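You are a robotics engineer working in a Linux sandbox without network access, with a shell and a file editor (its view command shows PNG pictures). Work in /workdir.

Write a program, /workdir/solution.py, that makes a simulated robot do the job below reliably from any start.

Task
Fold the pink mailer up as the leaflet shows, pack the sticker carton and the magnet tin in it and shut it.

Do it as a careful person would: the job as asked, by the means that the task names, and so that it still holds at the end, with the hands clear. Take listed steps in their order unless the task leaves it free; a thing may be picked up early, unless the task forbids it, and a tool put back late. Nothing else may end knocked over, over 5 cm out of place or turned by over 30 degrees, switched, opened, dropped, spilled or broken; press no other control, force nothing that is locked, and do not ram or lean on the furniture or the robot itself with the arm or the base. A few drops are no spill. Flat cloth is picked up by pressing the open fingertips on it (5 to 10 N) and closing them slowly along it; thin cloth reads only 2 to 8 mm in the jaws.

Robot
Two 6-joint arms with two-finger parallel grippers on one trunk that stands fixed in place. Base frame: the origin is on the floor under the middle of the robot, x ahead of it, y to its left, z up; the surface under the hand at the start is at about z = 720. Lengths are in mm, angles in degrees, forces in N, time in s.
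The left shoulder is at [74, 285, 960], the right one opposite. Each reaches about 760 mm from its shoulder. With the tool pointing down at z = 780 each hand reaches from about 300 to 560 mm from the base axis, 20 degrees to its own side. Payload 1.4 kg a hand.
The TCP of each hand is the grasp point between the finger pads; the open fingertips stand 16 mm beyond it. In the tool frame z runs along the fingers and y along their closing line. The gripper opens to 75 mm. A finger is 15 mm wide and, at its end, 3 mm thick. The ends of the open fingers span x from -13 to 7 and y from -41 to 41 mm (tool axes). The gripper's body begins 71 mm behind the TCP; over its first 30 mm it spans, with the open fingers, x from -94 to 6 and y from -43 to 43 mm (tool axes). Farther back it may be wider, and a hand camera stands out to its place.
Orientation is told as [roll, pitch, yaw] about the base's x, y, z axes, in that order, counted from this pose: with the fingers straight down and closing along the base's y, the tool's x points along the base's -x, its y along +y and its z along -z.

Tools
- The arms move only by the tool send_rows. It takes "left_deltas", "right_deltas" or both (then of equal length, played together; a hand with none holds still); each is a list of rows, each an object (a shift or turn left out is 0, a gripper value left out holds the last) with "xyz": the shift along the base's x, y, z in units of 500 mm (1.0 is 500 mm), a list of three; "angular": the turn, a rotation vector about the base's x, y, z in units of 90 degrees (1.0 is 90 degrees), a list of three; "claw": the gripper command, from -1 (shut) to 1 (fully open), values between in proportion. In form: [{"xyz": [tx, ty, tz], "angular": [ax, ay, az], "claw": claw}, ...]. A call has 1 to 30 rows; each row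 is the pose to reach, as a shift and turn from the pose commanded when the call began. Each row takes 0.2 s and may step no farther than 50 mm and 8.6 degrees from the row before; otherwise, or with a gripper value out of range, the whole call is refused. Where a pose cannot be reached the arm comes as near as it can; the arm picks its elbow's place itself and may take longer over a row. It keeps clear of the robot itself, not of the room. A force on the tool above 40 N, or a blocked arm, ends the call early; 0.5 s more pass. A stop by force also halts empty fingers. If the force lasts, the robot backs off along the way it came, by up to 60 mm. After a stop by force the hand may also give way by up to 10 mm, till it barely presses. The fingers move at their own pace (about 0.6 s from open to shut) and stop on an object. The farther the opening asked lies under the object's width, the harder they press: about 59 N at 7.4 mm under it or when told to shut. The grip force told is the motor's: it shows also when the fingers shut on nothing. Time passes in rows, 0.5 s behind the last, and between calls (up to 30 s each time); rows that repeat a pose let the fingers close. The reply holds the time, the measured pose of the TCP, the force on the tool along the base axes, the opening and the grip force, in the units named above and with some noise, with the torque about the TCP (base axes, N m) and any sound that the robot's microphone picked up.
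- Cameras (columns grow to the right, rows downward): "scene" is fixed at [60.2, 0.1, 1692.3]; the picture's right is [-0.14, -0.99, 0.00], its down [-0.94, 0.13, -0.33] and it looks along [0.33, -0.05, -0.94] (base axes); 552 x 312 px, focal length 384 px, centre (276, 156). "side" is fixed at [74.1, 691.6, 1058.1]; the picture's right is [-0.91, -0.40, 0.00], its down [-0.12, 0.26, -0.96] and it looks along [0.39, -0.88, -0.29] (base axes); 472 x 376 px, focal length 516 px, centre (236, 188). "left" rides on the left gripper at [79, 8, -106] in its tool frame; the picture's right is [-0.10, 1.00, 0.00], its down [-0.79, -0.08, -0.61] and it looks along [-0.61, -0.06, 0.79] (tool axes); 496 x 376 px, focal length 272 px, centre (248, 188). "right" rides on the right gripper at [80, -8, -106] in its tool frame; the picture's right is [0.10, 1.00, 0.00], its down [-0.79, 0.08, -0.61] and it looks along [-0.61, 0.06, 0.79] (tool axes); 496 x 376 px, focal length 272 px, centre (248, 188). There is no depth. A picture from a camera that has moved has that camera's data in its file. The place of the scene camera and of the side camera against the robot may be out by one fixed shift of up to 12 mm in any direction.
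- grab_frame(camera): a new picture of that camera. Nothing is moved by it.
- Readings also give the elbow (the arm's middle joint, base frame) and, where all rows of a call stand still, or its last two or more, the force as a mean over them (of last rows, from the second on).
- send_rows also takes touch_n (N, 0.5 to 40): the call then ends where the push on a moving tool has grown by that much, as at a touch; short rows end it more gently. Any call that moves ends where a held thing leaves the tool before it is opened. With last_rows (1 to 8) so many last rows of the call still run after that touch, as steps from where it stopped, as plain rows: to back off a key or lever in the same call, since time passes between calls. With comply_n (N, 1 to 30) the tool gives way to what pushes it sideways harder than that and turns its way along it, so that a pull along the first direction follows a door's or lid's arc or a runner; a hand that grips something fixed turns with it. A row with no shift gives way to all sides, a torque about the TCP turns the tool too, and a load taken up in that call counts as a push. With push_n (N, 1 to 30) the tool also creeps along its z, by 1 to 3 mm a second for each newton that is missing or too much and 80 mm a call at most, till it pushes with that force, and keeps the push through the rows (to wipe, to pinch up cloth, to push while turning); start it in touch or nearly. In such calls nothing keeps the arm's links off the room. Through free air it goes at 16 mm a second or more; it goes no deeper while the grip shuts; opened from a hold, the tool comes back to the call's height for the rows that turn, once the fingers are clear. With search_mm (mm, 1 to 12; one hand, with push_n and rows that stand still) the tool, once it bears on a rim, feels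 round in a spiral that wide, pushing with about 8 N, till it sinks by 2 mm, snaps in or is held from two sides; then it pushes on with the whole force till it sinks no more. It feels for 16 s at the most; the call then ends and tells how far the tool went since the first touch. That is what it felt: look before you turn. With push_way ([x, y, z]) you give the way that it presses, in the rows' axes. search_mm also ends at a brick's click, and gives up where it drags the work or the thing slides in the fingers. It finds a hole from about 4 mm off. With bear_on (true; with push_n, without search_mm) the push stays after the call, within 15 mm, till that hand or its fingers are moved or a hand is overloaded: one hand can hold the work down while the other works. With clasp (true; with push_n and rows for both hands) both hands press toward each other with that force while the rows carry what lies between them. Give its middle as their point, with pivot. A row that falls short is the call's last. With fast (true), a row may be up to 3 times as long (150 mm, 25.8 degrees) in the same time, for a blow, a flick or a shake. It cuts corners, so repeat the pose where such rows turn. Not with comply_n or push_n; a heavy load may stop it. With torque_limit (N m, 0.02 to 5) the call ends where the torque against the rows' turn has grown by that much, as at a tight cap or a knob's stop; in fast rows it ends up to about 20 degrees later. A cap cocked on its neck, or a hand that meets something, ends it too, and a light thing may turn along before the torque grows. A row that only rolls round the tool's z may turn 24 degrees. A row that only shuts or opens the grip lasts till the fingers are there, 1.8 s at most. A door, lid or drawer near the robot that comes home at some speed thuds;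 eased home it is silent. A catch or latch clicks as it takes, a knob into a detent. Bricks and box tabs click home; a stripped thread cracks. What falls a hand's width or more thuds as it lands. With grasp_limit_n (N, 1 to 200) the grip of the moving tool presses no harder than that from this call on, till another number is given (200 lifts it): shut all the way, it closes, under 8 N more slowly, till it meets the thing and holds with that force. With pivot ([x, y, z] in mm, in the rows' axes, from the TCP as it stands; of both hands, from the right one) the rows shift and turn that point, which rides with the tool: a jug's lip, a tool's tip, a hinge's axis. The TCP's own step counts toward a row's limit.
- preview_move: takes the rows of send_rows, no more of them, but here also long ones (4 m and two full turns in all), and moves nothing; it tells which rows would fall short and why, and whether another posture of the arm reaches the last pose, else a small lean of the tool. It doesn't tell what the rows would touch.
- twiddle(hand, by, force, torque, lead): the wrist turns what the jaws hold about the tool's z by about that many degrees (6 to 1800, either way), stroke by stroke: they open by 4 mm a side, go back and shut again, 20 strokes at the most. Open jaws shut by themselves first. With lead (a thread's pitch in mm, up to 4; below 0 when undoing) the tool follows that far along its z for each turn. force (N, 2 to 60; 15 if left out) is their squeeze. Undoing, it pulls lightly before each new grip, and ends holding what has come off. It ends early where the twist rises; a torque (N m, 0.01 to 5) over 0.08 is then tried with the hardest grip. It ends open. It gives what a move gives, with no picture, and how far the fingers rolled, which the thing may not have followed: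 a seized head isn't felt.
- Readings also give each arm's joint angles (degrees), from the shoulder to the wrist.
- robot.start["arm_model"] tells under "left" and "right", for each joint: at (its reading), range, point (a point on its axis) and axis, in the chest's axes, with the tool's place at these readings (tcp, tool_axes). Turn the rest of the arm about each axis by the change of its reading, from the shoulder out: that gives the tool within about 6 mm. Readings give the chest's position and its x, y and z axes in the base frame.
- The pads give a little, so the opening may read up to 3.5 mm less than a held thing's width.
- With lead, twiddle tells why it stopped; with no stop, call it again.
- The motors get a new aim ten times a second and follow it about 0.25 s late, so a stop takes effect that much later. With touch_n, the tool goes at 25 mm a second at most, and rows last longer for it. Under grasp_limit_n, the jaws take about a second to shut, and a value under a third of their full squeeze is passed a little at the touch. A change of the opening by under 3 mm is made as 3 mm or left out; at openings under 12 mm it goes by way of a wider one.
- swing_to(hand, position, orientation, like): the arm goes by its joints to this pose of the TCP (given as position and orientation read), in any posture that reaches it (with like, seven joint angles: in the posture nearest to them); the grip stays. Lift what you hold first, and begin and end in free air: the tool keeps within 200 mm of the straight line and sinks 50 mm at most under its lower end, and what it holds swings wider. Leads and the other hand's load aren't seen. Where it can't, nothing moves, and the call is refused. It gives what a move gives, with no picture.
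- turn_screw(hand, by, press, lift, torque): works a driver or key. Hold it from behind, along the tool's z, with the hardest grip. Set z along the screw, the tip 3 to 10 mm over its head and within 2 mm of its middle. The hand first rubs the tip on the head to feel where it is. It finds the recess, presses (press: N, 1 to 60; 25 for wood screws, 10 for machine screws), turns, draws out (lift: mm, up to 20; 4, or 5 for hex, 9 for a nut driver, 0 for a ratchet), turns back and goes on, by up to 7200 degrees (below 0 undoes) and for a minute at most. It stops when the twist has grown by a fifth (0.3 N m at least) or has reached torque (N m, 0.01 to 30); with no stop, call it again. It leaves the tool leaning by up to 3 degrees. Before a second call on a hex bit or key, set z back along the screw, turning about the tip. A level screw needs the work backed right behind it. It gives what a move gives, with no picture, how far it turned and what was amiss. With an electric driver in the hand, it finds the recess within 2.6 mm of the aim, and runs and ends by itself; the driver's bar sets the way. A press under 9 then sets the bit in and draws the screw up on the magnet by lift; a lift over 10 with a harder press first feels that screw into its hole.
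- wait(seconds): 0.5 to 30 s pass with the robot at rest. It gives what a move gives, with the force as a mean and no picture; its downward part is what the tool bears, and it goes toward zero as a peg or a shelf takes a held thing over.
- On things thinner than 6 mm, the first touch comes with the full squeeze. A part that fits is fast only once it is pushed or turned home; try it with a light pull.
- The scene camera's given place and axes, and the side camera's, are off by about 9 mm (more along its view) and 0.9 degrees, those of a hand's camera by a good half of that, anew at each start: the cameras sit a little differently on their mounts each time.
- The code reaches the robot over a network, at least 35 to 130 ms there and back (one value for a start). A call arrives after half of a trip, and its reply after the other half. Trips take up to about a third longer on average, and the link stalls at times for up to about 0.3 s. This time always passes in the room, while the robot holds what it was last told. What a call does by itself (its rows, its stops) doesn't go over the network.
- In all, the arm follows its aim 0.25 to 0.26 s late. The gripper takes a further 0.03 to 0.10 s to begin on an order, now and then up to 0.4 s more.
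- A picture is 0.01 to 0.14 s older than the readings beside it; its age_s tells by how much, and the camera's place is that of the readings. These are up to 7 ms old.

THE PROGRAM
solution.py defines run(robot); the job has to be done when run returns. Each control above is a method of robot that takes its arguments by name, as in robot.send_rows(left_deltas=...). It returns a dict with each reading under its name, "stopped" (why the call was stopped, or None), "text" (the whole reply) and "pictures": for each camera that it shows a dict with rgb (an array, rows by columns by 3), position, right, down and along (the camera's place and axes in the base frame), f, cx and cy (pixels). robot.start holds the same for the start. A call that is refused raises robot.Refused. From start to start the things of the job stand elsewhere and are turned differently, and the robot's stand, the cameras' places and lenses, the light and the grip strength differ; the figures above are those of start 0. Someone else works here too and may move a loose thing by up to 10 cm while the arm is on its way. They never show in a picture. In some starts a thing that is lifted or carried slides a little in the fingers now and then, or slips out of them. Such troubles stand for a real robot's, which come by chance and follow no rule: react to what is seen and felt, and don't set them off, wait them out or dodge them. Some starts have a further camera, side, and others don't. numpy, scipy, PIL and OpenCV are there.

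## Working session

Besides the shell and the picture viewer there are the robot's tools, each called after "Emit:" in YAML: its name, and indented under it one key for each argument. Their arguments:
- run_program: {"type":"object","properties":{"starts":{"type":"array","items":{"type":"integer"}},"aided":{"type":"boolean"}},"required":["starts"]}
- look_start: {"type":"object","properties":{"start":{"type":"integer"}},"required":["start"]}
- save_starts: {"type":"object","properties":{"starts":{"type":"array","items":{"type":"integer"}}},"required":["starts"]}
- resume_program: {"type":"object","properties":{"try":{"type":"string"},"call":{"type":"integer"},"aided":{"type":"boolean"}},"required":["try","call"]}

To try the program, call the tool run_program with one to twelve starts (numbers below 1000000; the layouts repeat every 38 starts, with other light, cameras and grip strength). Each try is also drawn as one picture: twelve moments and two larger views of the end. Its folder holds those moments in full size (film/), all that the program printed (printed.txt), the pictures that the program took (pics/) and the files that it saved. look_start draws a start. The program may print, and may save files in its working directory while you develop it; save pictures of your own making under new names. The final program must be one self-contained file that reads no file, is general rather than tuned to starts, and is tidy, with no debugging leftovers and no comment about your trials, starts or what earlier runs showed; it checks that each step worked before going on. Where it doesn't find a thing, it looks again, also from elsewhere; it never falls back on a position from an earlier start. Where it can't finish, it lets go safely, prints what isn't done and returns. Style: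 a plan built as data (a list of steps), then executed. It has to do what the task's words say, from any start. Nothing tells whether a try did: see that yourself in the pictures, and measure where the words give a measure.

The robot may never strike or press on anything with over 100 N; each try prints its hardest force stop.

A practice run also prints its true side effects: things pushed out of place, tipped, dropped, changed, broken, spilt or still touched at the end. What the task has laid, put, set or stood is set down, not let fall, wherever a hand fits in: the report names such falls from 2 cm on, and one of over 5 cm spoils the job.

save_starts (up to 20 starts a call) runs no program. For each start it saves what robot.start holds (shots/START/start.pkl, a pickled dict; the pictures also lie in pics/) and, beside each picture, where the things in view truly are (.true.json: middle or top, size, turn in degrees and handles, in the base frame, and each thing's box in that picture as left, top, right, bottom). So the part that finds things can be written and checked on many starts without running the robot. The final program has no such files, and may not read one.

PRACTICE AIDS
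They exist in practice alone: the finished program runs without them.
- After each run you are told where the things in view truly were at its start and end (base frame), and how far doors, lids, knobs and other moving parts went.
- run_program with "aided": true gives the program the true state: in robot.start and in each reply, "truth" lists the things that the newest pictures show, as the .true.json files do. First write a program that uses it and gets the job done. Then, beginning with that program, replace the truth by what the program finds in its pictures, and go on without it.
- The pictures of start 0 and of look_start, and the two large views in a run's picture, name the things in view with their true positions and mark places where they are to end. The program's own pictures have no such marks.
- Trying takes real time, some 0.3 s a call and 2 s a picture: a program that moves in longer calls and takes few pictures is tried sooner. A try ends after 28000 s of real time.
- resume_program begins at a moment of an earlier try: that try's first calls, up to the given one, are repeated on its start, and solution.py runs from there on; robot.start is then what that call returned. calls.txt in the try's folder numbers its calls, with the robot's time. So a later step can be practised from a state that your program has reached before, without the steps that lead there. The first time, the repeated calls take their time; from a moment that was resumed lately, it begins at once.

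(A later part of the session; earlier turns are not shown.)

```bash
cd /workdir && cat src/30_arms.py src/40_calibrate.py src/50_job.py
```

```text
# ---------------------------------------------------------------- the arms

JOINT_RANGE = np.array([[-148, 173], [-88, 118], [20, 175], [-88, 88], [2, 178], [-118, 118]], float)
JOINT_STIFFNESS = np.array([80, 80, 80, 10, 10, 10]) * 1000.0
JOINT_FRICTION = np.array([4, 5, 4, 1, 0.7, 0.5])
UPPER_ARM, FOREARM, FOREARM_RISE, WRIST = 264.0, 245.0, 60.0, 74.0
WRIST_TO_TCP = np.array([44.0, 0.0, 166.3])
TIP = np.array([0.5, 0.0, 16.0])
FULL_WIDTH = 75.0


class Trouble(Exception):
    """A step that could not be done."""


def spin(axis, degrees):
    """A turn about one of the three coordinate axes."""
    c, s = np.cos(np.radians(degrees)), np.sin(np.radians(degrees))
    i, j = (axis + 1) % 3, (axis + 2) % 3
    rotation = np.eye(3)
    rotation[i, i], rotation[i, j], rotation[j, i], rotation[j, j] = c, -s, s, c
    return rotation


def arm_links(side, q):
    """The frames of turret, upper arm, forearm, wrist, hand and tool; side is 1 on the left and -1 on the right."""
    steps = (((60, 300 * side, 960), 2, -side * q[0]), ((20, 0, 0), 1, q[1]), ((0, 0, UPPER_ARM), 1, q[2]),
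             ((-FOREARM_RISE, 0, FOREARM), 1, q[3]), ((0, 0, WRIST), 0, side * (90 - q[4])))
    links = [np.eye(4)]
    for shift, axis, angle in steps:
        links.append(links[-1] @ frame(spin(axis, angle), shift))
    roll = spin(2, -side * q[5])
    return links[1:] + [links[-1] @ frame(roll, roll @ WRIST_TO_TCP)]


def arm_joints(side, tool):
    """The joint angles that put the tool there, or None beyond the arm's length."""
    x, z = tool[:3, 0], tool[:3, 2]
    wrist = apply(tool, -WRIST_TO_TCP) - (60, 300 * side, 960)
    heading = np.arctan2(wrist[1], wrist[0])
    out, across = np.array([np.cos(heading), np.sin(heading), 0]), np.array([-np.sin(heading), np.cos(heading), 0])
    pitch = np.arctan2(z @ out, z[2]) % (2 * np.pi)
    inward = np.cos(pitch) * out - np.sin(pitch) * UP
    roll = np.arctan2(np.cross(z, inward) @ x, inward @ x)
    r, h = wrist @ out - WRIST * np.sin(pitch) - 20, wrist[2] - WRIST * np.cos(pitch)
    a, b, d = UPPER_ARM, np.hypot(FOREARM, FOREARM_RISE), np.hypot(r, h)
    if not 60 < d < a + b:
        return None
    shoulder = np.arctan2(r, h) - np.arccos((a * a + d * d - b * b) / (2 * a * d))
    elbow = np.pi - np.arccos((a * a + b * b - d * d) / (2 * a * b)) + np.arctan2(FOREARM_RISE, FOREARM)
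    return np.degrees([-side * heading, shoulder, elbow, pitch - shoulder - elbow,
                       np.pi / 2 + side * np.arcsin(np.clip(z @ across, -1, 1)), -side * roll])


HAND_BALLS = np.array([(-70, 18, -92, 27), (-70, -18, -92, 27), (-18, 18, -92, 27), (-18, -18, -92, 27), (-44, 0, -122, 44),
                       (-44, 0, -166, 50), (86, 0, -116, 28), (35, 0, -105, 16)], float)
FINGER_BALLS = np.array([(0, 2, 8, 8), (-8, 3, -10, 15), (-20, 8, -34, 20), (-12, 12, -58, 19), (-42, 12, -52, 19),
                        (-72, 12, -62, 19)], float)


def arm_balls(side, q, width):
    """The arm as balls: middle and radius."""
    links = arm_links(side, q)
    hand = np.vstack([HAND_BALLS] + [(FINGER_BALLS + (0, width / 2, 0, 0)) * (1, s, 1, 1) for s in (-1, 1)])
    joints = [links[1][:3, 3], links[2][:3, 3], apply(links[2], (-60, 0, 50)), links[3][:3, 3], links[4][:3, 3]]
    limbs = [(*(a + (b - a) * k / n), radius) for a, b, radius, n in zip(joints, joints[1:], (50, 50, 40, 48), (7, 2, 6, 2))
             for k in range(n)]
    return np.vstack([np.column_stack([apply(links[-1], hand[:, :3]), hand[:, 3]]), limbs])


def tool_at(tip, pointing, camera_side):
    """The tool's frame with the middle of the fingertips at a point."""
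    z = unit(pointing)
    x = unit(camera_side - z * np.dot(camera_side, z))
    rotation = np.column_stack([x, np.cross(z, x), z])
    return frame(rotation, tip - rotation @ TIP)


def shifted(f, shift):
    return frame(f[:3, :3], f[:3, 3] + shift)


def between(a, b, share):
    rotation = cv2.Rodrigues(cv2.Rodrigues(b[:3, :3] @ a[:3, :3].T)[0] * share)[0] @ a[:3, :3]
    return frame(rotation, a[:3, 3] + share * (b[:3, 3] - a[:3, 3]))


def apart(a, b):
    """The distance and the angle between two frames."""
    cosine = (np.trace(b[:3, :3] @ a[:3, :3].T) - 1) / 2
    return np.linalg.norm(b[:3, 3] - a[:3, 3]), np.degrees(np.arccos(np.clip(cosine, -1, 1)))


def read_pose(reply, hand):
    rotation = Rotation.from_euler("xyz", reply[hand + "_orientation"], degrees=True).as_matrix()
    return frame(rotation @ TOOL_DOWN, reply[hand + "_position"])


class Arm:
    """One arm: what it reads, what it was told, and how the truth differs from both."""

    def __init__(self, name, start):
        self.name, self.side = name, 1 if name == "left" else -1
        self.offsets, self.shift = np.zeros(6), np.zeros(3)
        self.read(start)
        self.command, self.opening = self.reading, FULL_WIDTH
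        self.mount = inverse(self.reading) @ Picture(start["pictures"][name]).camera

    def read(self, reply):
        self.reading = read_pose(reply, self.name)
        self.width, self.grip = reply[self.name + "_width"], reply[self.name + "_grip_force"]
        self.force = np.array(reply[self.name + "_ft_force"])

    def at_joints(self, q):
        return shifted(arm_links(self.side, q + self.offsets)[-1], self.shift)

    def as_true(self, tool):
        q = arm_joints(self.side, tool)
        return tool if q is None else self.at_joints(q)

    def joints_for(self, pose):
        q = arm_joints(self.side, shifted(pose, -self.shift))
        return None if q is None else q - self.offsets

    @property
    def pose(self):
        return self.as_true(self.reading)

    @property
    def aim(self):
        return self.as_true(self.command)

    @property
    def tip(self):
        return apply(self.pose, TIP)

    def balls(self, pose=None, width=None):
        q = self.joints_for(self.pose if pose is None else pose)
        return arm_balls(self.side, q + self.offsets, self.width if width is None else width) + (*self.shift, 0)

    def levers(self, q):
        tip = apply(self.at_joints(q), TIP)
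        return np.array([apply(self.at_joints(q + 0.01 * step), TIP) - tip for step in np.eye(6)]) / np.radians(0.01)

    def pressing(self, pose, force):
        """The aim at which the soft arm, held at a pose, presses with a force at its fingertips."""
        q = self.joints_for(pose)
        if q is None:
            raise Trouble(f"the {self.name} hand cannot reach")
        return self.at_joints(q + np.degrees(self.levers(q) @ force / JOINT_STIFFNESS))

    def push(self):
        """The force with which the fingertips press, told by how far the joints lag."""
        q = self.joints_for(self.pose)
        torques = np.radians(self.joints_for(self.aim) - q) * JOINT_STIFFNESS
        return np.linalg.lstsq(self.levers(q) / JOINT_FRICTION[:, None], torques / JOINT_FRICTION, rcond=None)[0]

    def margin(self, pose):
        """How many degrees the joints stay inside their ranges at a true pose."""
        q = self.joints_for(pose)
        return -90.0 if q is None else min((q - JOINT_RANGE[:, 0]).min(), (JOINT_RANGE[:, 1] - q).min())


class Rig:
    """Moves the hands along true poses and takes pictures with true camera places."""

    def __init__(self, robot):
        self.robot = robot
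        self.arms = {name: Arm(name, robot.start) for name in HANDS}
        self.scene_fix, self.levels, self.clicks = np.eye(4), {}, 0

    def take(self, reply):
        self.clicks += sum(line.count("click") for line in reply["text"].splitlines() if line.startswith("heard"))
        for arm in self.arms.values():
            arm.read(reply)
        return reply

    def move(self, paths, step=40.0, swing=8.0, hold=0, carrying=False, **options):
        """Plays {hand: [pose or (pose, opening), ...]} together. Tells why it stopped early, or None."""
        legs = max(len(path) for path in paths.values())
        now = {name: (self.arms[name].aim, self.arms[name].opening) for name in paths}
        rows = {name: [] for name in paths}
        for leg in range(legs):
            goals = {name: path[min(leg, len(path) - 1)] for name, path in paths.items()}
            goals = {name: goal if isinstance(goal, tuple) else (goal, now[name][1]) for name, goal in goals.items()}
            gaps = np.array([apart(now[name][0], goals[name][0]) for name in paths])
            count = max(1, int(np.ceil((gaps / (step, swing)).max() - 1e-3)))
            for name in paths:
                (a, open_a), (b, open_b) = now[name], goals[name]
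                rows[name] += [(between(a, b, share), open_a + share * (open_b - open_a))
                               for share in np.arange(1, count + 1) / count]
            now = goals
        for name in paths:
            rows[name] += rows[name][-1:] * hold
            if min(self.arms[name].margin(pose) for pose, _ in rows[name]) < -3:
                raise Trouble(f"the {name} hand cannot reach")
        for first in range(0, len(rows[name]), 30):
            stopped = self.send({name: rows[name][first:first + 30] for name in paths}, options)
            if stopped and "left the tool" in stopped and not carrying:
                done = first + int(re.search(r"row (\d+)", stopped + " row 1")[1]) - 1
                return self.move({name: rows[name][done:] for name in paths}, step, swing, **options)
            if stopped:
                return stopped
        return None

    def travel(self, hand, poses, opening):
        """Takes a hand through some poses by its joints, and lets it come to rest."""
        arm = self.arms[hand]
        path, joints = [], [arm.joints_for(pose) for pose in [arm.aim] + poses]
        for a, b in zip(joints, joints[1:]):
            fine = [arm.at_joints(a + share * (b - a)) for share in np.linspace(0, 1, 9)]
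            count = int(8 * max((np.array(apart(p, q)) / (45, 8)).max() for p, q in zip(fine, fine[1:]))) + 1
            path += [(arm.at_joints(a + (k + 1) / count * (b - a)), opening) for k in range(count)]
        return self.move({hand: path}, step=48, swing=8.4, hold=1)

    def send(self, rows, options):
        deltas, ends = {}, {}
        for name, poses in rows.items():
            arm = self.arms[name]
            deltas[name + "_deltas"] = []
            for pose, opening in poses:
                goal = arm_links(arm.side, arm.joints_for(pose))[-1]
                swing = Rotation.from_matrix(goal[:3, :3] @ arm.command[:3, :3].T).as_rotvec(degrees=True)
                deltas[name + "_deltas"].append({"xyz": ((goal[:3, 3] - arm.command[:3, 3]) / 500).tolist(),
                                                 "angular": (swing / 90).tolist(),
                                                 "claw": float(np.clip(2 * opening / FULL_WIDTH - 1, -1, 1))})
            ends[name] = (goal, opening)
        reply = self.take(self.robot.send_rows(**deltas, **options))
        resting = {name: [(arm.aim, arm.opening)] for name, arm in self.arms.items() if name not in rows}
        for name, arm in self.arms.items():
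            arm.command, arm.opening = ends.get(name, (arm.command, arm.opening))
            if reply["stopped"] or f"{name} hand out of reach" in reply["text"]:
                self.aim_anew(arm, reply)
        if resting and "left the tool" in (reply["stopped"] or ""):
            self.move(resting, step=12)
        return reply["stopped"]

    def aim_anew(self, arm, reply):
        """After a call that ended early, tells an arm to stay where it reads, so that its command is known again."""
        arm.command = read_pose(reply, arm.name)
        arm.opening = min(arm.opening, arm.width) if reply[arm.name + "_grip_force"] > 4 else arm.width
        with contextlib.suppress(self.robot.Refused):
            self.take(self.robot.swing_to(hand=arm.name, position=reply[arm.name + "_position"],
                                          orientation=reply[arm.name + "_orientation"],
                                          like=reply[arm.name + "_joint angles"]))

    def settle(self, goals, within=0.8, tries=3):
        """Trims the commands of hands in free air till they truly stand at their goals."""
        for _ in range(tries):
            errors = {name: goal[:3, 3] - self.arms[name].pose[:3, 3] for name, goal in goals.items()}
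            errors = {name: error for name, error in errors.items() if np.linalg.norm(error) > within}
            if not errors:
                break
            self.move({name: [frame(goals[name][:3, :3], self.arms[name].aim[:3, 3] + error)]
                       for name, error in errors.items()})

    def look(self, name):
        picture = Picture(self.robot.grab_frame(camera=name)["pictures"][name], self.levels.get(name))
        if name in self.arms:
            picture.camera = self.arms[name].pose @ self.arms[name].mount
            hide_gripper(picture, self.arms[name].pose, self.arms[name].width, 6)
        else:
            picture.camera, picture.slack = self.scene_fix @ picture.camera, (0.05, 1.0)
        for arm in self.arms.values():
            if arm.name != name:
                hide_balls(picture, arm.balls())
        return picture

# ---------------------------------------------------------------- calibration

BLANK_MIDDLE = np.array([0.0, 60.0, CARD])
PARKED = {"left": tool_at(np.array([290.0, 380.0, 930.0]), -UP, (-1, 0, 0)),
          "right": tool_at(np.array([290.0, -380.0, 930.0]), -UP, (-1, 0, 0))}


def viewpoints(arm, target):
    """Poses of different lean and roll from which the hand's camera looks at a point."""
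    heading = np.degrees(np.arctan2(target[1] - 300 * arm.side, target[0] - 60))
    poses = []
    for lean, sway, roll in ((10, 0, 0), (5, 20, 55), (25, 20, -10), (25, -20, 10), (5, -20, -55)):
        for extra in range(0, 40, 5):
            rotation = spin(2, heading) @ spin(1, -lean - extra) @ spin(0, sway) @ TOOL_DOWN @ spin(2, roll)
            camera = target - rotation @ unit([-0.33, 0, 0.94]) * (270 + extra)
            pose = frame(rotation, camera - rotation @ arm.mount[:3, 3])
            if arm.margin(pose) > 10 and pose[0, 3] > 240:
                poses.append(pose)
                break
    return poses


def fit_arms(rig, views, tips, place):
    """Fits joint offsets, camera mounts and the blank's place to outline and fingertip sightings."""
    mounts = {name: arm.mount for name, arm in rig.arms.items()}
    spread = np.array([0.35, 0.35, 0.4, 2.5, 2.5, 2.5, 0.35, 0.35, 0.35, 4, 4, 4, 4, 4, 2.5])
    marks = FINGERTIP_MARK * [[1, -1, 1], [1, 1, 1]]

    def adopt(x):
        for k, (name, arm) in enumerate(rig.arms.items()):
            part = x[15 * k:15 * k + 15] * spread
            arm.offsets, arm.mount, arm.shift = part[:6], mounts[name] @ twist(part[6:12]), np.zeros(3)
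            usual = shifted(PARKED[name], (30, -180 * arm.side, 0))
            arm.shift = part[12:] - (arm.as_true(usual) - usual)[:3, 3]
        return place @ twist([0, 0, x[30], x[31], x[32], 0])

    def misfit(x):
        blank = adopt(x)
        errors = [x[:30]]
        for name, reading, picture, points, pixels in views:
            camera = rig.arms[name].as_true(reading) @ rig.arms[name].mount
            errors.append((picture.project(apply(blank, points), camera) - pixels).ravel() / 1.5)
        for name, (picture, pixels) in tips.items():
            errors.append((picture.project(marks, rig.arms[name].mount) - pixels).ravel() / 0.5)
        return np.concatenate(errors)

    result = least_squares(misfit, least_squares(misfit, np.zeros(33)).x, loss="soft_l1")
    return adopt(result.x), float(np.sqrt(np.mean(result.fun ** 2)))


def sight_blank(picture, guess):
    """The camera's place from which the flat blank looks as in a picture, or None; it may be some degrees off."""
    picture.slack = (4.0, 20.0)
    rough = search_mailer(picture, guess, 70, np.arange(-9, 10, 3))
    fits = []
    for start, radii in ((rough, (16, 12, 8, 5, 3, 2)), (rough, (28, 20, 12, 8, 5, 3, 2)), (guess, (28, 20, 12, 8, 5, 3, 2))):
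        fits.append(Fit([picture], start, (8.0, 3.0), radii=radii))
        if fits[-1].share() > 0.6:
            break
    fit = max(fits, key=Fit.share)
    return fit if fit.share() > 0.5 and fit.found.sum() > 75 else None


def pink_level(fit):
    """The pinkness halfway between the fitted blank and what lies round it."""
    picture = fit.pictures[0]
    picture.camera = fit.cameras[0]
    inside = picture.covered(fit.mailer.outlines())
    around = cv2.dilate(inside, np.ones((25, 25))) - inside
    return np.mean([np.median(picture.pinkness[mask * picture.free > 0]) for mask in (inside, around)])


def calibrate(rig, guess):
    """Looks at the flat blank from several sides with each hand, and so learns the arms and the cameras."""
    views, tips = [], {}
    for name, arm in rig.arms.items():
        sightings = []
        for pose in viewpoints(arm, apply(guess.place, BLANK_MIDDLE)):
            rig.travel(name, [pose], FULL_WIDTH)
            picture = rig.look(name)
            hide_gripper(picture, arm.pose, arm.width, 18)
            sightings.append(find_fingertips(picture, arm.pose))
            fit = sight_blank(picture, guess)
            if fit is not None:
                points = fit.marks[0][1][np.linspace(0, len(fit.marks[0][1]) - 1, 12).astype(int)]
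                views.append((name, arm.reading, picture, points,
                              picture.project(apply(fit.mailer.place, points), fit.cameras[0])))
                rig.levels[name] = pink_level(fit)
        sightings = [pixels for pixels in sightings if pixels is not None]
        if sum(view[0] == name for view in views) < 3 or not sightings:
            raise Trouble(f"the {name} camera does not make out the blank")
        tips[name] = (picture, np.median(sightings, 0))
        rig.travel(name, [PARKED[name]], FULL_WIDTH)
    place, misfit = fit_arms(rig, views, tips, guess.place)
    print("calibrated", len(views), round(misfit, 2))
    picture = rig.look("scene")
    picture.slack, told = (0.9, 10.0), picture.camera
    fit = Fit([picture], Mailer(place), (0.1, 0.03), radii=(12, 8, 5, 3, 2))
    rig.scene_fix = fit.cameras[0] @ inverse(told) @ rig.scene_fix
    rig.levels["scene"] = pink_level(fit)
    print("scene", fit.share(), rig.levels)
    return Mailer(place)

# ---------------------------------------------------------------- keeping track and keeping clear

BEAM_X, BEAM_TOP = 160.0, 875.0
CARD_GRID = np.array([(x, y, CARD / 2) for x in np.arange(-216, 217, 12.0) for y in np.arange(-114, 280, 12.0)])
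CARD_PANEL = np.concatenate([panel_at(CARD_GRID[:, :2]).astype(int) - 1, RIM_PANEL[::3]])
CARD_GRID = np.vstack([CARD_GRID, RIM_POINT[::3] + CARD / 2 * UP])[CARD_PANEL >= 0]
CARD_PANEL = CARD_PANEL[CARD_PANEL >= 0]


def card_points(mailer):
    return placed(np.array(list(mailer.frames().values())), CARD_PANEL, CARD_GRID)


def gap(balls, others):
    return (cdist(balls[:, :3], others[:, :3]) - balls[:, 3:] - others[:, 3]).min()


def beam_gap(balls):
    hand = balls[:len(HAND_BALLS) + 2 * len(FINGER_BALLS)]
    return (np.hypot(np.maximum(hand[:, 0] - BEAM_X, 0), np.maximum(hand[:, 2] - BEAM_TOP, 0)) - hand[:, 3]).min()


def other(hand):
    return HANDS[1 - HANDS.index(hand)]


class Job:
    """The robot and what it knows of the things on the table."""

    def __init__(self, robot):
        self.rig = Rig(robot)
        self.arms = self.rig.arms
        self.mailer = None

    def obstacles(self):
        if self.mailer is None:
            return np.zeros((1, 4))
        return np.pad(card_points(self.mailer), ((0, 0), (0, 1)), constant_values=3)

    def room(self, hand, pose, width, obstacles):
        balls = self.arms[hand].balls(pose, width)
        return min(gap(balls, obstacles), beam_gap(balls) + 10, (balls[:, 2] - balls[:, 3]).min() - TABLE_Z)

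    def route(self, hand, goal, width):
        """The shortest of some ways by the joints to a pose that keeps clear of everything."""
        arm = self.arms[hand]
        obstacles = np.vstack([self.obstacles(), self.arms[other(hand)].balls()])
        start, width = arm.aim, max(width, arm.opening)
        needed = min(20, self.room(hand, start, width, obstacles) - 2, self.room(hand, goal, width, obstacles) - 2)

        def ways_out(pose):
            shifts = [(0, 0, 70), (0, 0, 150), (-30, 0, 220), -80 * pose[:3, 2], (0, 110 * arm.side, 60), (-60, 60 * arm.side, 60)]
            return [[]] + [[via] for via in (shifted(pose, shift) for shift in shifts) if arm.margin(via) > 0]

        def length(poses):
            return sum(np.linalg.norm(b[:3, 3] - a[:3, 3]) + 20 for a, b in zip([start] + poses, poses))

        routes = [first + middle + last + [goal] for first in ways_out(start) for last in ways_out(goal)
                  for middle in ([], [shifted(PARKED[hand], (0, 0, 60))])]
        best = (-np.inf, None)
        for poses in sorted(routes, key=length):
            joints = [arm.joints_for(pose) for pose in [start] + poses]
            least = np.inf
            for q in (a + share * (b - a) for a, b in zip(joints, joints[1:]) for share in np.arange(1, 13) / 12):
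                least = min(least, self.room(hand, arm.at_joints(q), width, obstacles))
                if least < best[0]:
                    break
            if least >= needed:
                return poses
            if least > best[0]:
                best = (least, poses)
        print("tight route", hand, best[0], needed)
        return best[1]

    def go(self, hand, pose, width=None):
        """Takes a hand through free air to a pose."""
        arm = self.arms[hand]
        width = arm.opening if width is None else width
        if arm.margin(pose) < -3:
            raise Trouble(f"the {hand} hand cannot reach")
        if np.any(np.array(apart(arm.aim, pose)) > 0.5) or width != arm.opening:
            if self.rig.travel(hand, self.route(hand, pose, width), width):
                raise Trouble(f"the {hand} hand met something on its way")

    def watch(self, hand, target=None):
        """Takes a hand to where its camera looks at the mailer from its own side."""
        arm = self.arms[hand]
        target = apply(self.mailer.place, (0, 15, 40)) if target is None else target
        obstacles = np.vstack([self.obstacles(), self.arms[other(hand)].balls()])
        for distance in range(340, 560, 25):
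            for ahead in (0.15, 0.4, -0.1, 0.7):
                pose = tool_at(target, (ahead, -0.75 * arm.side, -1), np.array([-1.0, 0.3 * arm.side, 0]))
                eye = target - distance * pose[:3, :3] @ unit([-0.35, 0, 0.94])
                pose = shifted(pose, eye - apply(pose, arm.mount[:3, 3]))
                if arm.margin(pose) > 5 and self.room(hand, pose, FULL_WIDTH, obstacles) > 45:
                    return self.go(hand, pose)
        return self.go(hand, PARKED[hand])

    def track(self, cameras=("scene", "left", "right"), choices=None, loose=None):
        """Looks at the mailer, and takes over its place and the best of some choices of angles."""
        for hand in HANDS:
            if hand in cameras:
                self.watch(hand)
        pictures = [self.rig.look(name) for name in cameras]
        loose = {name: 3.0 for name, angle in self.mailer.angles.items() if angle} | (loose or {})
        fits = []
        for reach, turns in ((0, None), (40, np.arange(-15, 16, 3)), (140, np.arange(-60, 61, 4))):
            guess = search_mailer(pictures[0], self.mailer, reach, turns) if reach else self.mailer
            for group in choices or []:
                guess = scan_creases(pictures, guess, group)
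            fits.append(Fit(pictures, guess, loose=loose))
            if fits[-1].share() > 0.7:
                break
        fit = max(fits, key=Fit.share)
        self.mailer = fit.mailer
        return fit
```

```bash
cd /workdir && cat src/60_folding.py
```

```text
# ---------------------------------------------------------------- strokes
# Strokes are told in the mailer's frame, mirrored so that x points to one chosen end of it. An attitude is how far
# the wrist leans toward that end and toward the front, and how far the camera is turned from the front to that end.

NO_FORCE = np.zeros(3)
Key = namedtuple("Key", "tip attitude width force", defaults=(0.0, NO_FORCE))
END = {"left": -1, "right": 1}
OUT, BACK = np.array([1.0, 0.0, 0.0]), np.array([0.0, 1.0, 0.0])


def ray(way, angle, length=1.0, toward=UP):
    """A way turned toward another, square to it, by an angle."""
    return length * (np.cos(np.radians(angle)) * way + np.sin(np.radians(angle)) * toward)


def ways_of(lean, pitch, roll):
    """The ways in which the fingers and the camera point."""
    return np.array([-np.tan(np.radians(lean)), np.tan(np.radians(pitch)), -1]), ray(-BACK, roll, 1, OUT)


def across(way, lean):
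    """The attitude in which the fingers close along a way and the wrist leans that way."""
    return lean * way[0], -lean * way[1], 90 * abs(way[1])


class Hand:
    """One hand at work on the mailer as it lies now."""

    def __init__(self, job, name, end=None):
        self.job, self.rig, self.name, self.arm = job, job.rig, name, job.arms[name]
        self.mirror = np.array([end or END[name], 1, 1])

    def pose(self, key, place=None):
        ways = key.attitude if len(key.attitude) == 2 else ways_of(*key.attitude)
        return (self.job.mailer.place if place is None else place) @ tool_at(*(self.mirror * np.array([key.tip, *ways])))

    @property
    def tip(self):
        return self.mirror * apply(inverse(self.job.mailer.place), self.arm.tip)

    @property
    def push(self):
        return self.mirror * (self.arm.push() @ self.job.mailer.place[:3, :3])

    def stroke(self, keys, step=10.0, **options):
        axes = self.job.mailer.place[:3, :3] * self.mirror
        path = [(self.arm.pressing(self.pose(key), axes @ key.force), key.width) for key in keys]
        if self.rig.move({self.name: path}, step=step, **options):
            raise Trouble(f"the {self.name} hand was stopped")

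    def follow(self, keys, most=6.0):
        """Goes through some poses one by one, each time with the force that the last one took."""
        for key in keys:
            force = self.push
            self.stroke([key._replace(force=key.force + force * min(1, most / (np.linalg.norm(force) + 1e-6)))])

    def reach(self, key, back=45.0):
        """Comes to a pose in free air along the fingers."""
        pose = self.pose(key)
        self.job.go(self.name, shifted(pose, -back * pose[:3, 2]), key.width)
        self.stroke([key], 15)
        self.rig.settle({self.name: pose}, 1.5)

    def set_down(self, key):
        """Sets the fingertips down and keeps them pressed there."""
        free = key._replace(force=NO_FORCE)
        self.reach(free._replace(tip=key.tip + 10 * UP), 40)
        self.stroke([free._replace(tip=key.tip - 3 * UP), key], 6)

    def withdraw(self, back=70.0, width=None):
        """Stops pressing and draws the fingers straight back."""
        pose = self.arm.pose
        if width is not None:
            self.rig.move({self.name: [pose]}, step=15)
            self.grip(width)
        self.rig.move({self.name: [pose, shifted(pose, -back * pose[:3, 2])]}, step=15)

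    def grip(self, width, **options):
        self.rig.move({self.name: [(self.arm.aim, width)]}, hold=2, **options)

    def sweep(self, crease, way, end, radius, lean, most=22.0):
        """Pushes a flap round its crease with the fingertips, leading them by the force it takes. Tells how far it got."""
        angle = -90.0
        for _ in range(30):
            offset = self.tip - crease
            angle, last = (np.degrees(np.arctan2(offset @ UP, offset @ way)) + 60) % 360 - 60, angle
            force = max(0.0, self.push @ ray(way, angle + 90))
            if angle > end - 2 or force > most:
                break
            lead, more = (14, 0.5) if angle > last + 7 else (7, 2.5)
            self.stroke([Key(crease + ray(way, a, radius(a)), across(way, lean(a)), 0, ray(way, a + 82, force + more))
                         for a in np.linspace(angle, min(angle + lead, end + 2), 3)[1:]], 8)
        return angle

    def rock(self, crease, way, length):
        """Raises a flat flap a little: one finger stands beside its crease, the other takes its edge, and the hand rocks."""
        def key(angle, span, width=0.0, force=27.0):
            inner = crease + (length - min(span, 71)) * way
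            return Key(inner + ray(way, angle, span / 2), across(way, -angle), width, -force * UP)

        self.set_down(key(-3, FULL_WIDTH, FULL_WIDTH))
        self.stroke([key(-3, 69)], hold=4, grasp_limit_n=16)
        for angle in (8, 16, 24, 31):
            self.stroke([key(angle, 67)], 6, swing=4)
        self.stroke([key(31, 68, FULL_WIDTH, 8)], hold=2, grasp_limit_n=200)
        self.stroke([Key(key(31, 68).tip + 8 * way + rise * UP, across(way, lean), FULL_WIDTH)
                     for rise, lean in ((25, -25), (55, -5))], 30)

    def slip_under(self, crease, way, length, lean):
        """Slides the shut fingers along the table under the edge of a flap that is raised a little."""
        self.reach(Key(crease + (length + 16) * way + 10 * UP, across(way, lean)), 35)
        self.stroke([Key(crease + (length + out) * way + CARD / 2 * UP, across(way, lean)) for out in (11, -14)], 7)


# ---------------------------------------------------------------- folding

def ramp(*points):
    return lambda angle: np.interp(angle, *zip(*points))


def hold(hand, tip, way, lean, against):
    """Holds the mailer down against a hand that works on a flap lying that way."""
    hand.set_down(Key(tip + CARD * UP, across(-way, lean), 0, against * way - 28 * UP))


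def lay_over(hand, crease, way, lean):
    """Pushes a wall over till it lies nearly flat on the floor, so that it springs back to upright."""
    hand.sweep(crease, way, 166, ramp((0, 50), (60, 45)), lean, most=24)
    hand.stroke([Key(crease + ray(way, angle, 45), across(way, lean(angle))) for angle in range(160, 50, -20)], 9)


def raise_front(job, holder, worker):
    crease, way = np.array([25, -FLOOR_Y, 0]), -BACK
    worker.rock(crease, way, WALL)
    job.mailer = job.mailer.but({"front": 15.0})
    hold(holder, np.array([25, 28, 0]), way, 30, 3)
    worker.slip_under(crease, way, WALL, 50)
    lay_over(worker, crease, way, ramp((20, 50), (80, 38)))
    job.mailer = job.mailer.but({"front": 90.0, "left front ear": -42.0, "right front ear": -42.0})
    worker.withdraw()
    holder.withdraw()


def raise_back(job, holder, worker):
    crease, way, attitude = np.array([25, FLOOR_Y, 0]), BACK, across(BACK, 45)
    worker.rock(np.array([25, TUCK_Y, 0]), way, TUCK_END - TUCK_Y)
    job.mailer = job.mailer.but({"tuck": 15.0})
    hold(holder, np.array([25, -16, 0]), way, 15, 6)
    worker.slip_under(crease, way, TUCK_END - FLOOR_Y - 3, 45)
    worker.sweep(crease, way, 95, ramp((0, 200), (30, 190), (60, 165)), ramp((0, 45)))
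    worker.stroke([Key(crease + ray(way, angle, radius), attitude) for angle, radius in ((60, 165), (25, 165), (10, 110))], 20)
    worker.stroke([Key(crease + ray(way, 15, 50), attitude)], 15)
    lay_over(worker, crease, way, ramp((0, 45)))
    worker.stroke([Key(crease + out * way + 25 * UP, attitude) for out in (110, 200)], 20)
    job.mailer = job.mailer.but({"back": 85.0, "lid": -30.0})
    holder.withdraw(90)


def hold_floor(holder):
    holder.set_down(Key(np.array([42, -12, CARD]), (0, 18, 0), 30, -25 * UP))


def hold_beside(holder):
    holder.set_down(Key(np.array([30, -12, CARD]), (12, 18, 0), 0, -2 * OUT - 27 * UP))


def fold_ear(job, hand, wall):
    """Pushes an ear round, low down so that its wall is not tilted, till it lies nearly against the wall."""
    name, away = f"{hand.name} {wall} ear", BACK if wall == "back" else -BACK
    hinge = EAR_X * OUT + FLOOR_Y * away + ray(away, job.mailer.angles[wall], 14)

    def key(angle, force=0.0, off=7.0, radius=38.0):
        attitudes = ((50, 0, 0), (50, 30, -25), (32, 40, 25)) if wall == "back" else ((45, 15, 20), (45, 10, -20), (45, 10, -20))
        attitude = [np.interp(angle, (0, 90, 160), column) for column in zip(*attitudes)]
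        push = ray(OUT, angle + 90, 1, -away)
        return Key(hinge + ray(OUT, angle, radius, -away) - off * push, attitude, 0, force * push)

    splay = (EAR_END - EAR_X) * np.sin(np.radians(max(0, -job.mailer.angles[name])))
    outside = key(0, off=splay + 25, radius=27)
    hand.reach(outside if wall == "back" else outside._replace(attitude=(38, 10, 80)))
    hand.stroke([key(0, 0.5, 15, 30)] + [key(angle, 0.5 + angle / 100) for angle in range(16, 161, 16)])
    hand.stroke([key(angle) for angle in (140, 120, 100, 80, 60)] + [key(55, off=35)], 15)
    job.mailer = job.mailer.but({name: 85.0})


def hold_ear(job, holder):
    """Takes a back ear, stands the back wall upright with it and presses the mailer down."""
    angle, crease = job.mailer.angles[f"{holder.name} back ear"], FLOOR_Y * BACK + CARD / 2 * UP

    def key(wall, width, force=NO_FORCE, lean=0.0):
        tip = turn(OUT, wall - 90) @ (EAR_X * OUT + ray(OUT, angle, 34, -BACK) + CARD / 2 * UP)
        return Key(crease + tip, (lean, wall - 70, 90 - angle), width, force)

    wall = min(job.mailer.angles["back"], 86)
    holder.reach(key(wall, 26), 70)
    holder.stroke([key(wall, 0.5)], hold=3)
    holder.stroke([key(90, 0.5, -3 * UP), key(90, 0.5, -18 * UP, -3)], 6, swing=4)
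    job.mailer = job.mailer.but({"back": 90.0})


def cup(outer, roll, radius, slack=0.0, width=None, lean=None, force=NO_FORCE):
    """The key with one fingertip on the side's inner wall and the other behind its outer wall, or at a width and lean."""
    inner = FLOOR_X * OUT + ray(OUT, outer, WALL) + ray(OUT, outer + np.clip(roll - 20, 0, 90), INNER_X - TOP_X)
    inner += ray(OUT, outer + roll, radius) + ray(OUT, outer + roll - 90, CARD / 2) + CARD / 2 * UP
    if width is None:
        span = (FLOOR_X + CARD / 2) * OUT + ray(OUT, outer, min(27, inner[2] - 2)) - inner
        width, lean = np.linalg.norm(span) + slack, np.degrees(np.arctan2(-span[2], span[0]))
    return Key(inner + ray(OUT, -lean, width / 2), (lean, 12, 0), width, force)


def peel(hand, crease, way, length):
    """Creases a flat flap by the friction of the shut fingertips on its edge, so that it stays raised a little."""
    attitude = across(way, 4)
    hand.set_down(Key(crease + (length + 11) * way, attitude, 0, -5 * UP))
    edge = crease + (length + 2.5) * way
    hand.stroke([Key(edge, attitude, 0, force) for force in (-3 * way - 5 * UP, -8 * way - 5 * UP, -8 * way)], 7)
    for angles in ((5, 10, 18), (28, 38), (48, 58)):
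        hand.stroke([Key(crease + ray(way, angle, length + 2.5), attitude, 0, ray(way, angle, -9) + ray(way, angle + 90, 1.5))
                     for angle in angles], 7)
    hand.stroke([Key(crease + ray(way, angle, length + out), attitude) for angle, out in ((56, 6), (40, 22))], 12)


def roll_side(job, hand):
    """Raises a side's outer wall, rolls its inner wall over the ears and presses the tabs into their slots."""
    def astride(width, height, down=0.0):
        return Key(np.array([FLOOR_X + CARD / 2 - width / 2, 0, height]), (0, 12, 0), width, -down * UP)

    peel(hand, (TOP_X + INNER_X) / 2 * OUT, OUT, 61)
    job.mailer = job.mailer.but({f"{hand.name} top": 15.0, f"{hand.name} inner": 15.0})
    hand.slip_under((TOP_X + INNER_X) / 2 * OUT, OUT, 61, 50)
    hand.stroke([cup(8, 30, 34, 0, 0, 50, -OUT), cup(25, 30, 32, 0, 0, 50, -2 * OUT)])
    hand.follow([cup(50, 35, 29, 0, 0, 52), cup(68, 40, 26, 0, 30, 55), cup(80, 45, 26, 0, 55, 55), cup(86, 60, 29, 0, 68, 55)]
                + [cup(*values) for values in ((87, 75, 33, 6), (87, 90, 37, 4), (87, 105, 41), (88, 120, 44), (89, 135, 47),
                                               (90, 150, 48))])
    hand.stroke([astride(32, 15, 3)])
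    hand.stroke([astride(14, 15)._replace(width=32)])
    hand.grip(7.3)
    if hand.arm.width < 8.0:
        return hand.withdraw(68, 20)
    clicks = job.rig.clicks
    for down in (10, 16, 21, 26, 31):
        hand.stroke([astride(9.5, 8, down)._replace(width=7.3)])
        if job.rig.clicks > clicks or hand.tip[2] < 4:
            break
    hand.withdraw(68, 20)
    if job.rig.clicks > clicks:
        hand.set_down(Key(np.array([88.5, 0, 63]), (0, 12, 0), 0, -20 * UP))
        hand.withdraw(30)
        job.mailer = job.mailer.but({f"{hand.name} {part}": 90.0 for part in ("outer", "top", "inner")})


def lid_axes(job, angle=None):
    """The middle of the lid's hinge, the way from there along the lid, and the way its inside faces."""
    back, lid = job.mailer.angles["back"], job.mailer.angles["lid"] if angle is None else angle
    return FLOOR_Y * BACK + CARD / 2 * UP + ray(BACK, back, WALL), ray(BACK, back + lid), ray(BACK, back + lid + 90)


def hold_front(job, holder, goal):
    """Takes the front wall, sets the mailer to a place with it and presses it down there."""
    mailer, front = job.mailer, job.mailer.angles["front"]
    key = Key(40 * OUT - FLOOR_Y * BACK + ray(-BACK, front, 39), (42, 85 - front, 90), 0.5)
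    holder.reach(key._replace(width=36), 55)
    holder.grip(0.5)
    job.rig.move({holder.name: [holder.pose(key, between(mailer.place, goal, share)) for share in np.linspace(0, 1, 9)[1:]]},
                 step=15, swing=6)
    job.mailer = mailer.but(place=goal)
    job.rig.settle({holder.name: holder.pose(key)}, 1.5)
    holder.stroke([key._replace(force=-15 * UP)], 6)


def fold_tuck(job, hand):
    """Takes the tuck flap from the side and turns it over, letting the lid give way backward."""
    def key(lid, tuck, width=0.5):
        hinge, along, inward = lid_axes(job, lid)
        radial = ray(along, tuck, 1, inward)
        return Key(hinge + (TUCK_Y - LID_Y) * along + 27 * radial + 52 * OUT,
                   (-ray(radial, 60, 1, OUT), ray(radial, 150, 1, OUT)), width)

    lid, tuck = job.mailer.angles["lid"], job.mailer.angles["tuck"]
    hand.reach(key(lid, tuck, 40), 50)
    hand.grip(0.5)
    for angles in np.linspace((lid, tuck), (-55, 130), 7)[1:]:
        hand.stroke([key(*angles)], 12, swing=6)
    hand.stroke([key(*angles) for angles in np.linspace((-55, 130), (-15, 70), 5)[1:]], 12, swing=6)
    job.mailer = job.mailer.but({"lid": -25.0, "tuck": 70.0})
    hand.withdraw(60, 30)


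def fold_wing(job, hand, most=118):
    """Takes a wing by its edge and turns it in."""
    def key(angle, width=0.5):
        radial = ray(OUT, angle, 1, inward)
        slant = np.interp(angle, (0, 90), (20, 10))
        return Key(hinge + 60 * along + WING_X * OUT + 25 * radial,
                   (-ray(radial, slant, 1, along), -ray(radial, slant + 90, 1, along)), width)

    hinge, along, inward = lid_axes(job)
    name = f"{hand.name} wing"
    hand.reach(key(job.mailer.angles[name], 36), 50)
    hand.grip(0.5)
    for angles in np.linspace(job.mailer.angles[name], most, 9)[1:].reshape(-1, 2):
        hand.stroke([key(angle) for angle in angles], 12, swing=7)
    hand.stroke([key(angle) for angle in np.linspace(most, 62, 5)[1:]], 12, swing=7)
    job.mailer = job.mailer.but({name: 60.0})
    hand.withdraw(60, 30)


def flatten_wing(job, hand):
    """Pushes a half folded wing over with one finger while the other passes behind the lid, and squeezes it flat."""
    def key(out, depth, width, push=0.0, lift=0.0):
        return Key(hinge + 42 * along + out * OUT + (depth - width / 2) * inward,
                   (-ray(OUT, 13, 1, along), -ray(OUT, 103, 1, along)), width, lift * inward - push * OUT)

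    hinge, along, inward = lid_axes(job)
    name = f"{hand.name} wing"
    hand.reach(key(WING_X + 12 + 32 / np.tan(np.radians(job.mailer.angles[name])), 30, 52), 50)
    for values in ((95, 31, 52, 4, 1), (82, 31, 52, 6, 0.5), (68, 28, 46, 6), (56, 24, 36, 6), (46, 20, 28, 6)):
        hand.stroke([key(*values)])
    hand.grip(10)
    job.mailer = job.mailer.but({name: 90.0})
    hand.stroke([key(50, 50, 70)], hold=2)
    hand.stroke([key(120, 50, 70)], 15)


def hold_ridge(holder):
    """Holds the mailer down by the top of a side wall, clear of the lid."""
    holder.set_down(Key(np.array([88.7, 3, 64]), (44, 10, 0), 0, -23 * UP))


def gape_of(job):
    return 180 - job.mailer.angles["back"] - job.mailer.angles["lid"]


def shut_lid(job, hand, holder):
    """Swings the lid over with one finger, bends the tuck flap in with the other and presses the lid home."""
    def key(gape, reach, slope, width=FULL_WIDTH, down=0.0, back=0.0, lift=0.0):
        hinge, along, inward = lid_axes(job, 180 - gape - job.mailer.angles["back"])
        pointing = ray(along, slope + 90, 1, inward)
        return Key(hinge + reach * along - (CARD / 2 + lift) * inward + ray(along, slope, width / 2, inward) - 2.5 * pointing,
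                   (ray(pointing, 25, 1, -OUT), OUT), width, down * inward - back * along)

    def swung(gape, **more):
        return key(gape, 97, gape - np.interp(gape, (40, 80), (14, 0)), **more)

    gape = gape_of(job)
    hand.reach(swung(gape, lift=np.interp(gape, (70, 115), (12, 22))), 70)
    for gapes in np.linspace(gape, 36, 8).reshape(-1, 2):
        hand.stroke([swung(gape, down=1.5) for gape in gapes])
    hand.stroke([key(36, 97, 40, 50, 1.5)], swing=6)
    hand.stroke([key(36, 94, 60, 36, 1.5, 1)], swing=6)
    for gape, reach in ((36, 85), (35, 77), (27, 77), (19, 77)):
        hand.follow([key(gape, reach, 60, 36)], 4)
        job.rig.settle({hand.name: hand.pose(key(gape, reach, 60, 36))}, 2, 2)
    hand.stroke([key(18, 78, 42, 46, 2.5, 1), key(17, 80, 17, 62, 2.5)], swing=6)
    holder.withdraw()
    for gape, down in ((12, 3), (6, 3), (0, 4), (0, 12), (0, 22)):
        hand.stroke([key(gape, 82, gape, 62, down)])
    job.mailer = job.mailer.but({"lid": 90.0, "tuck": 90.0})
```

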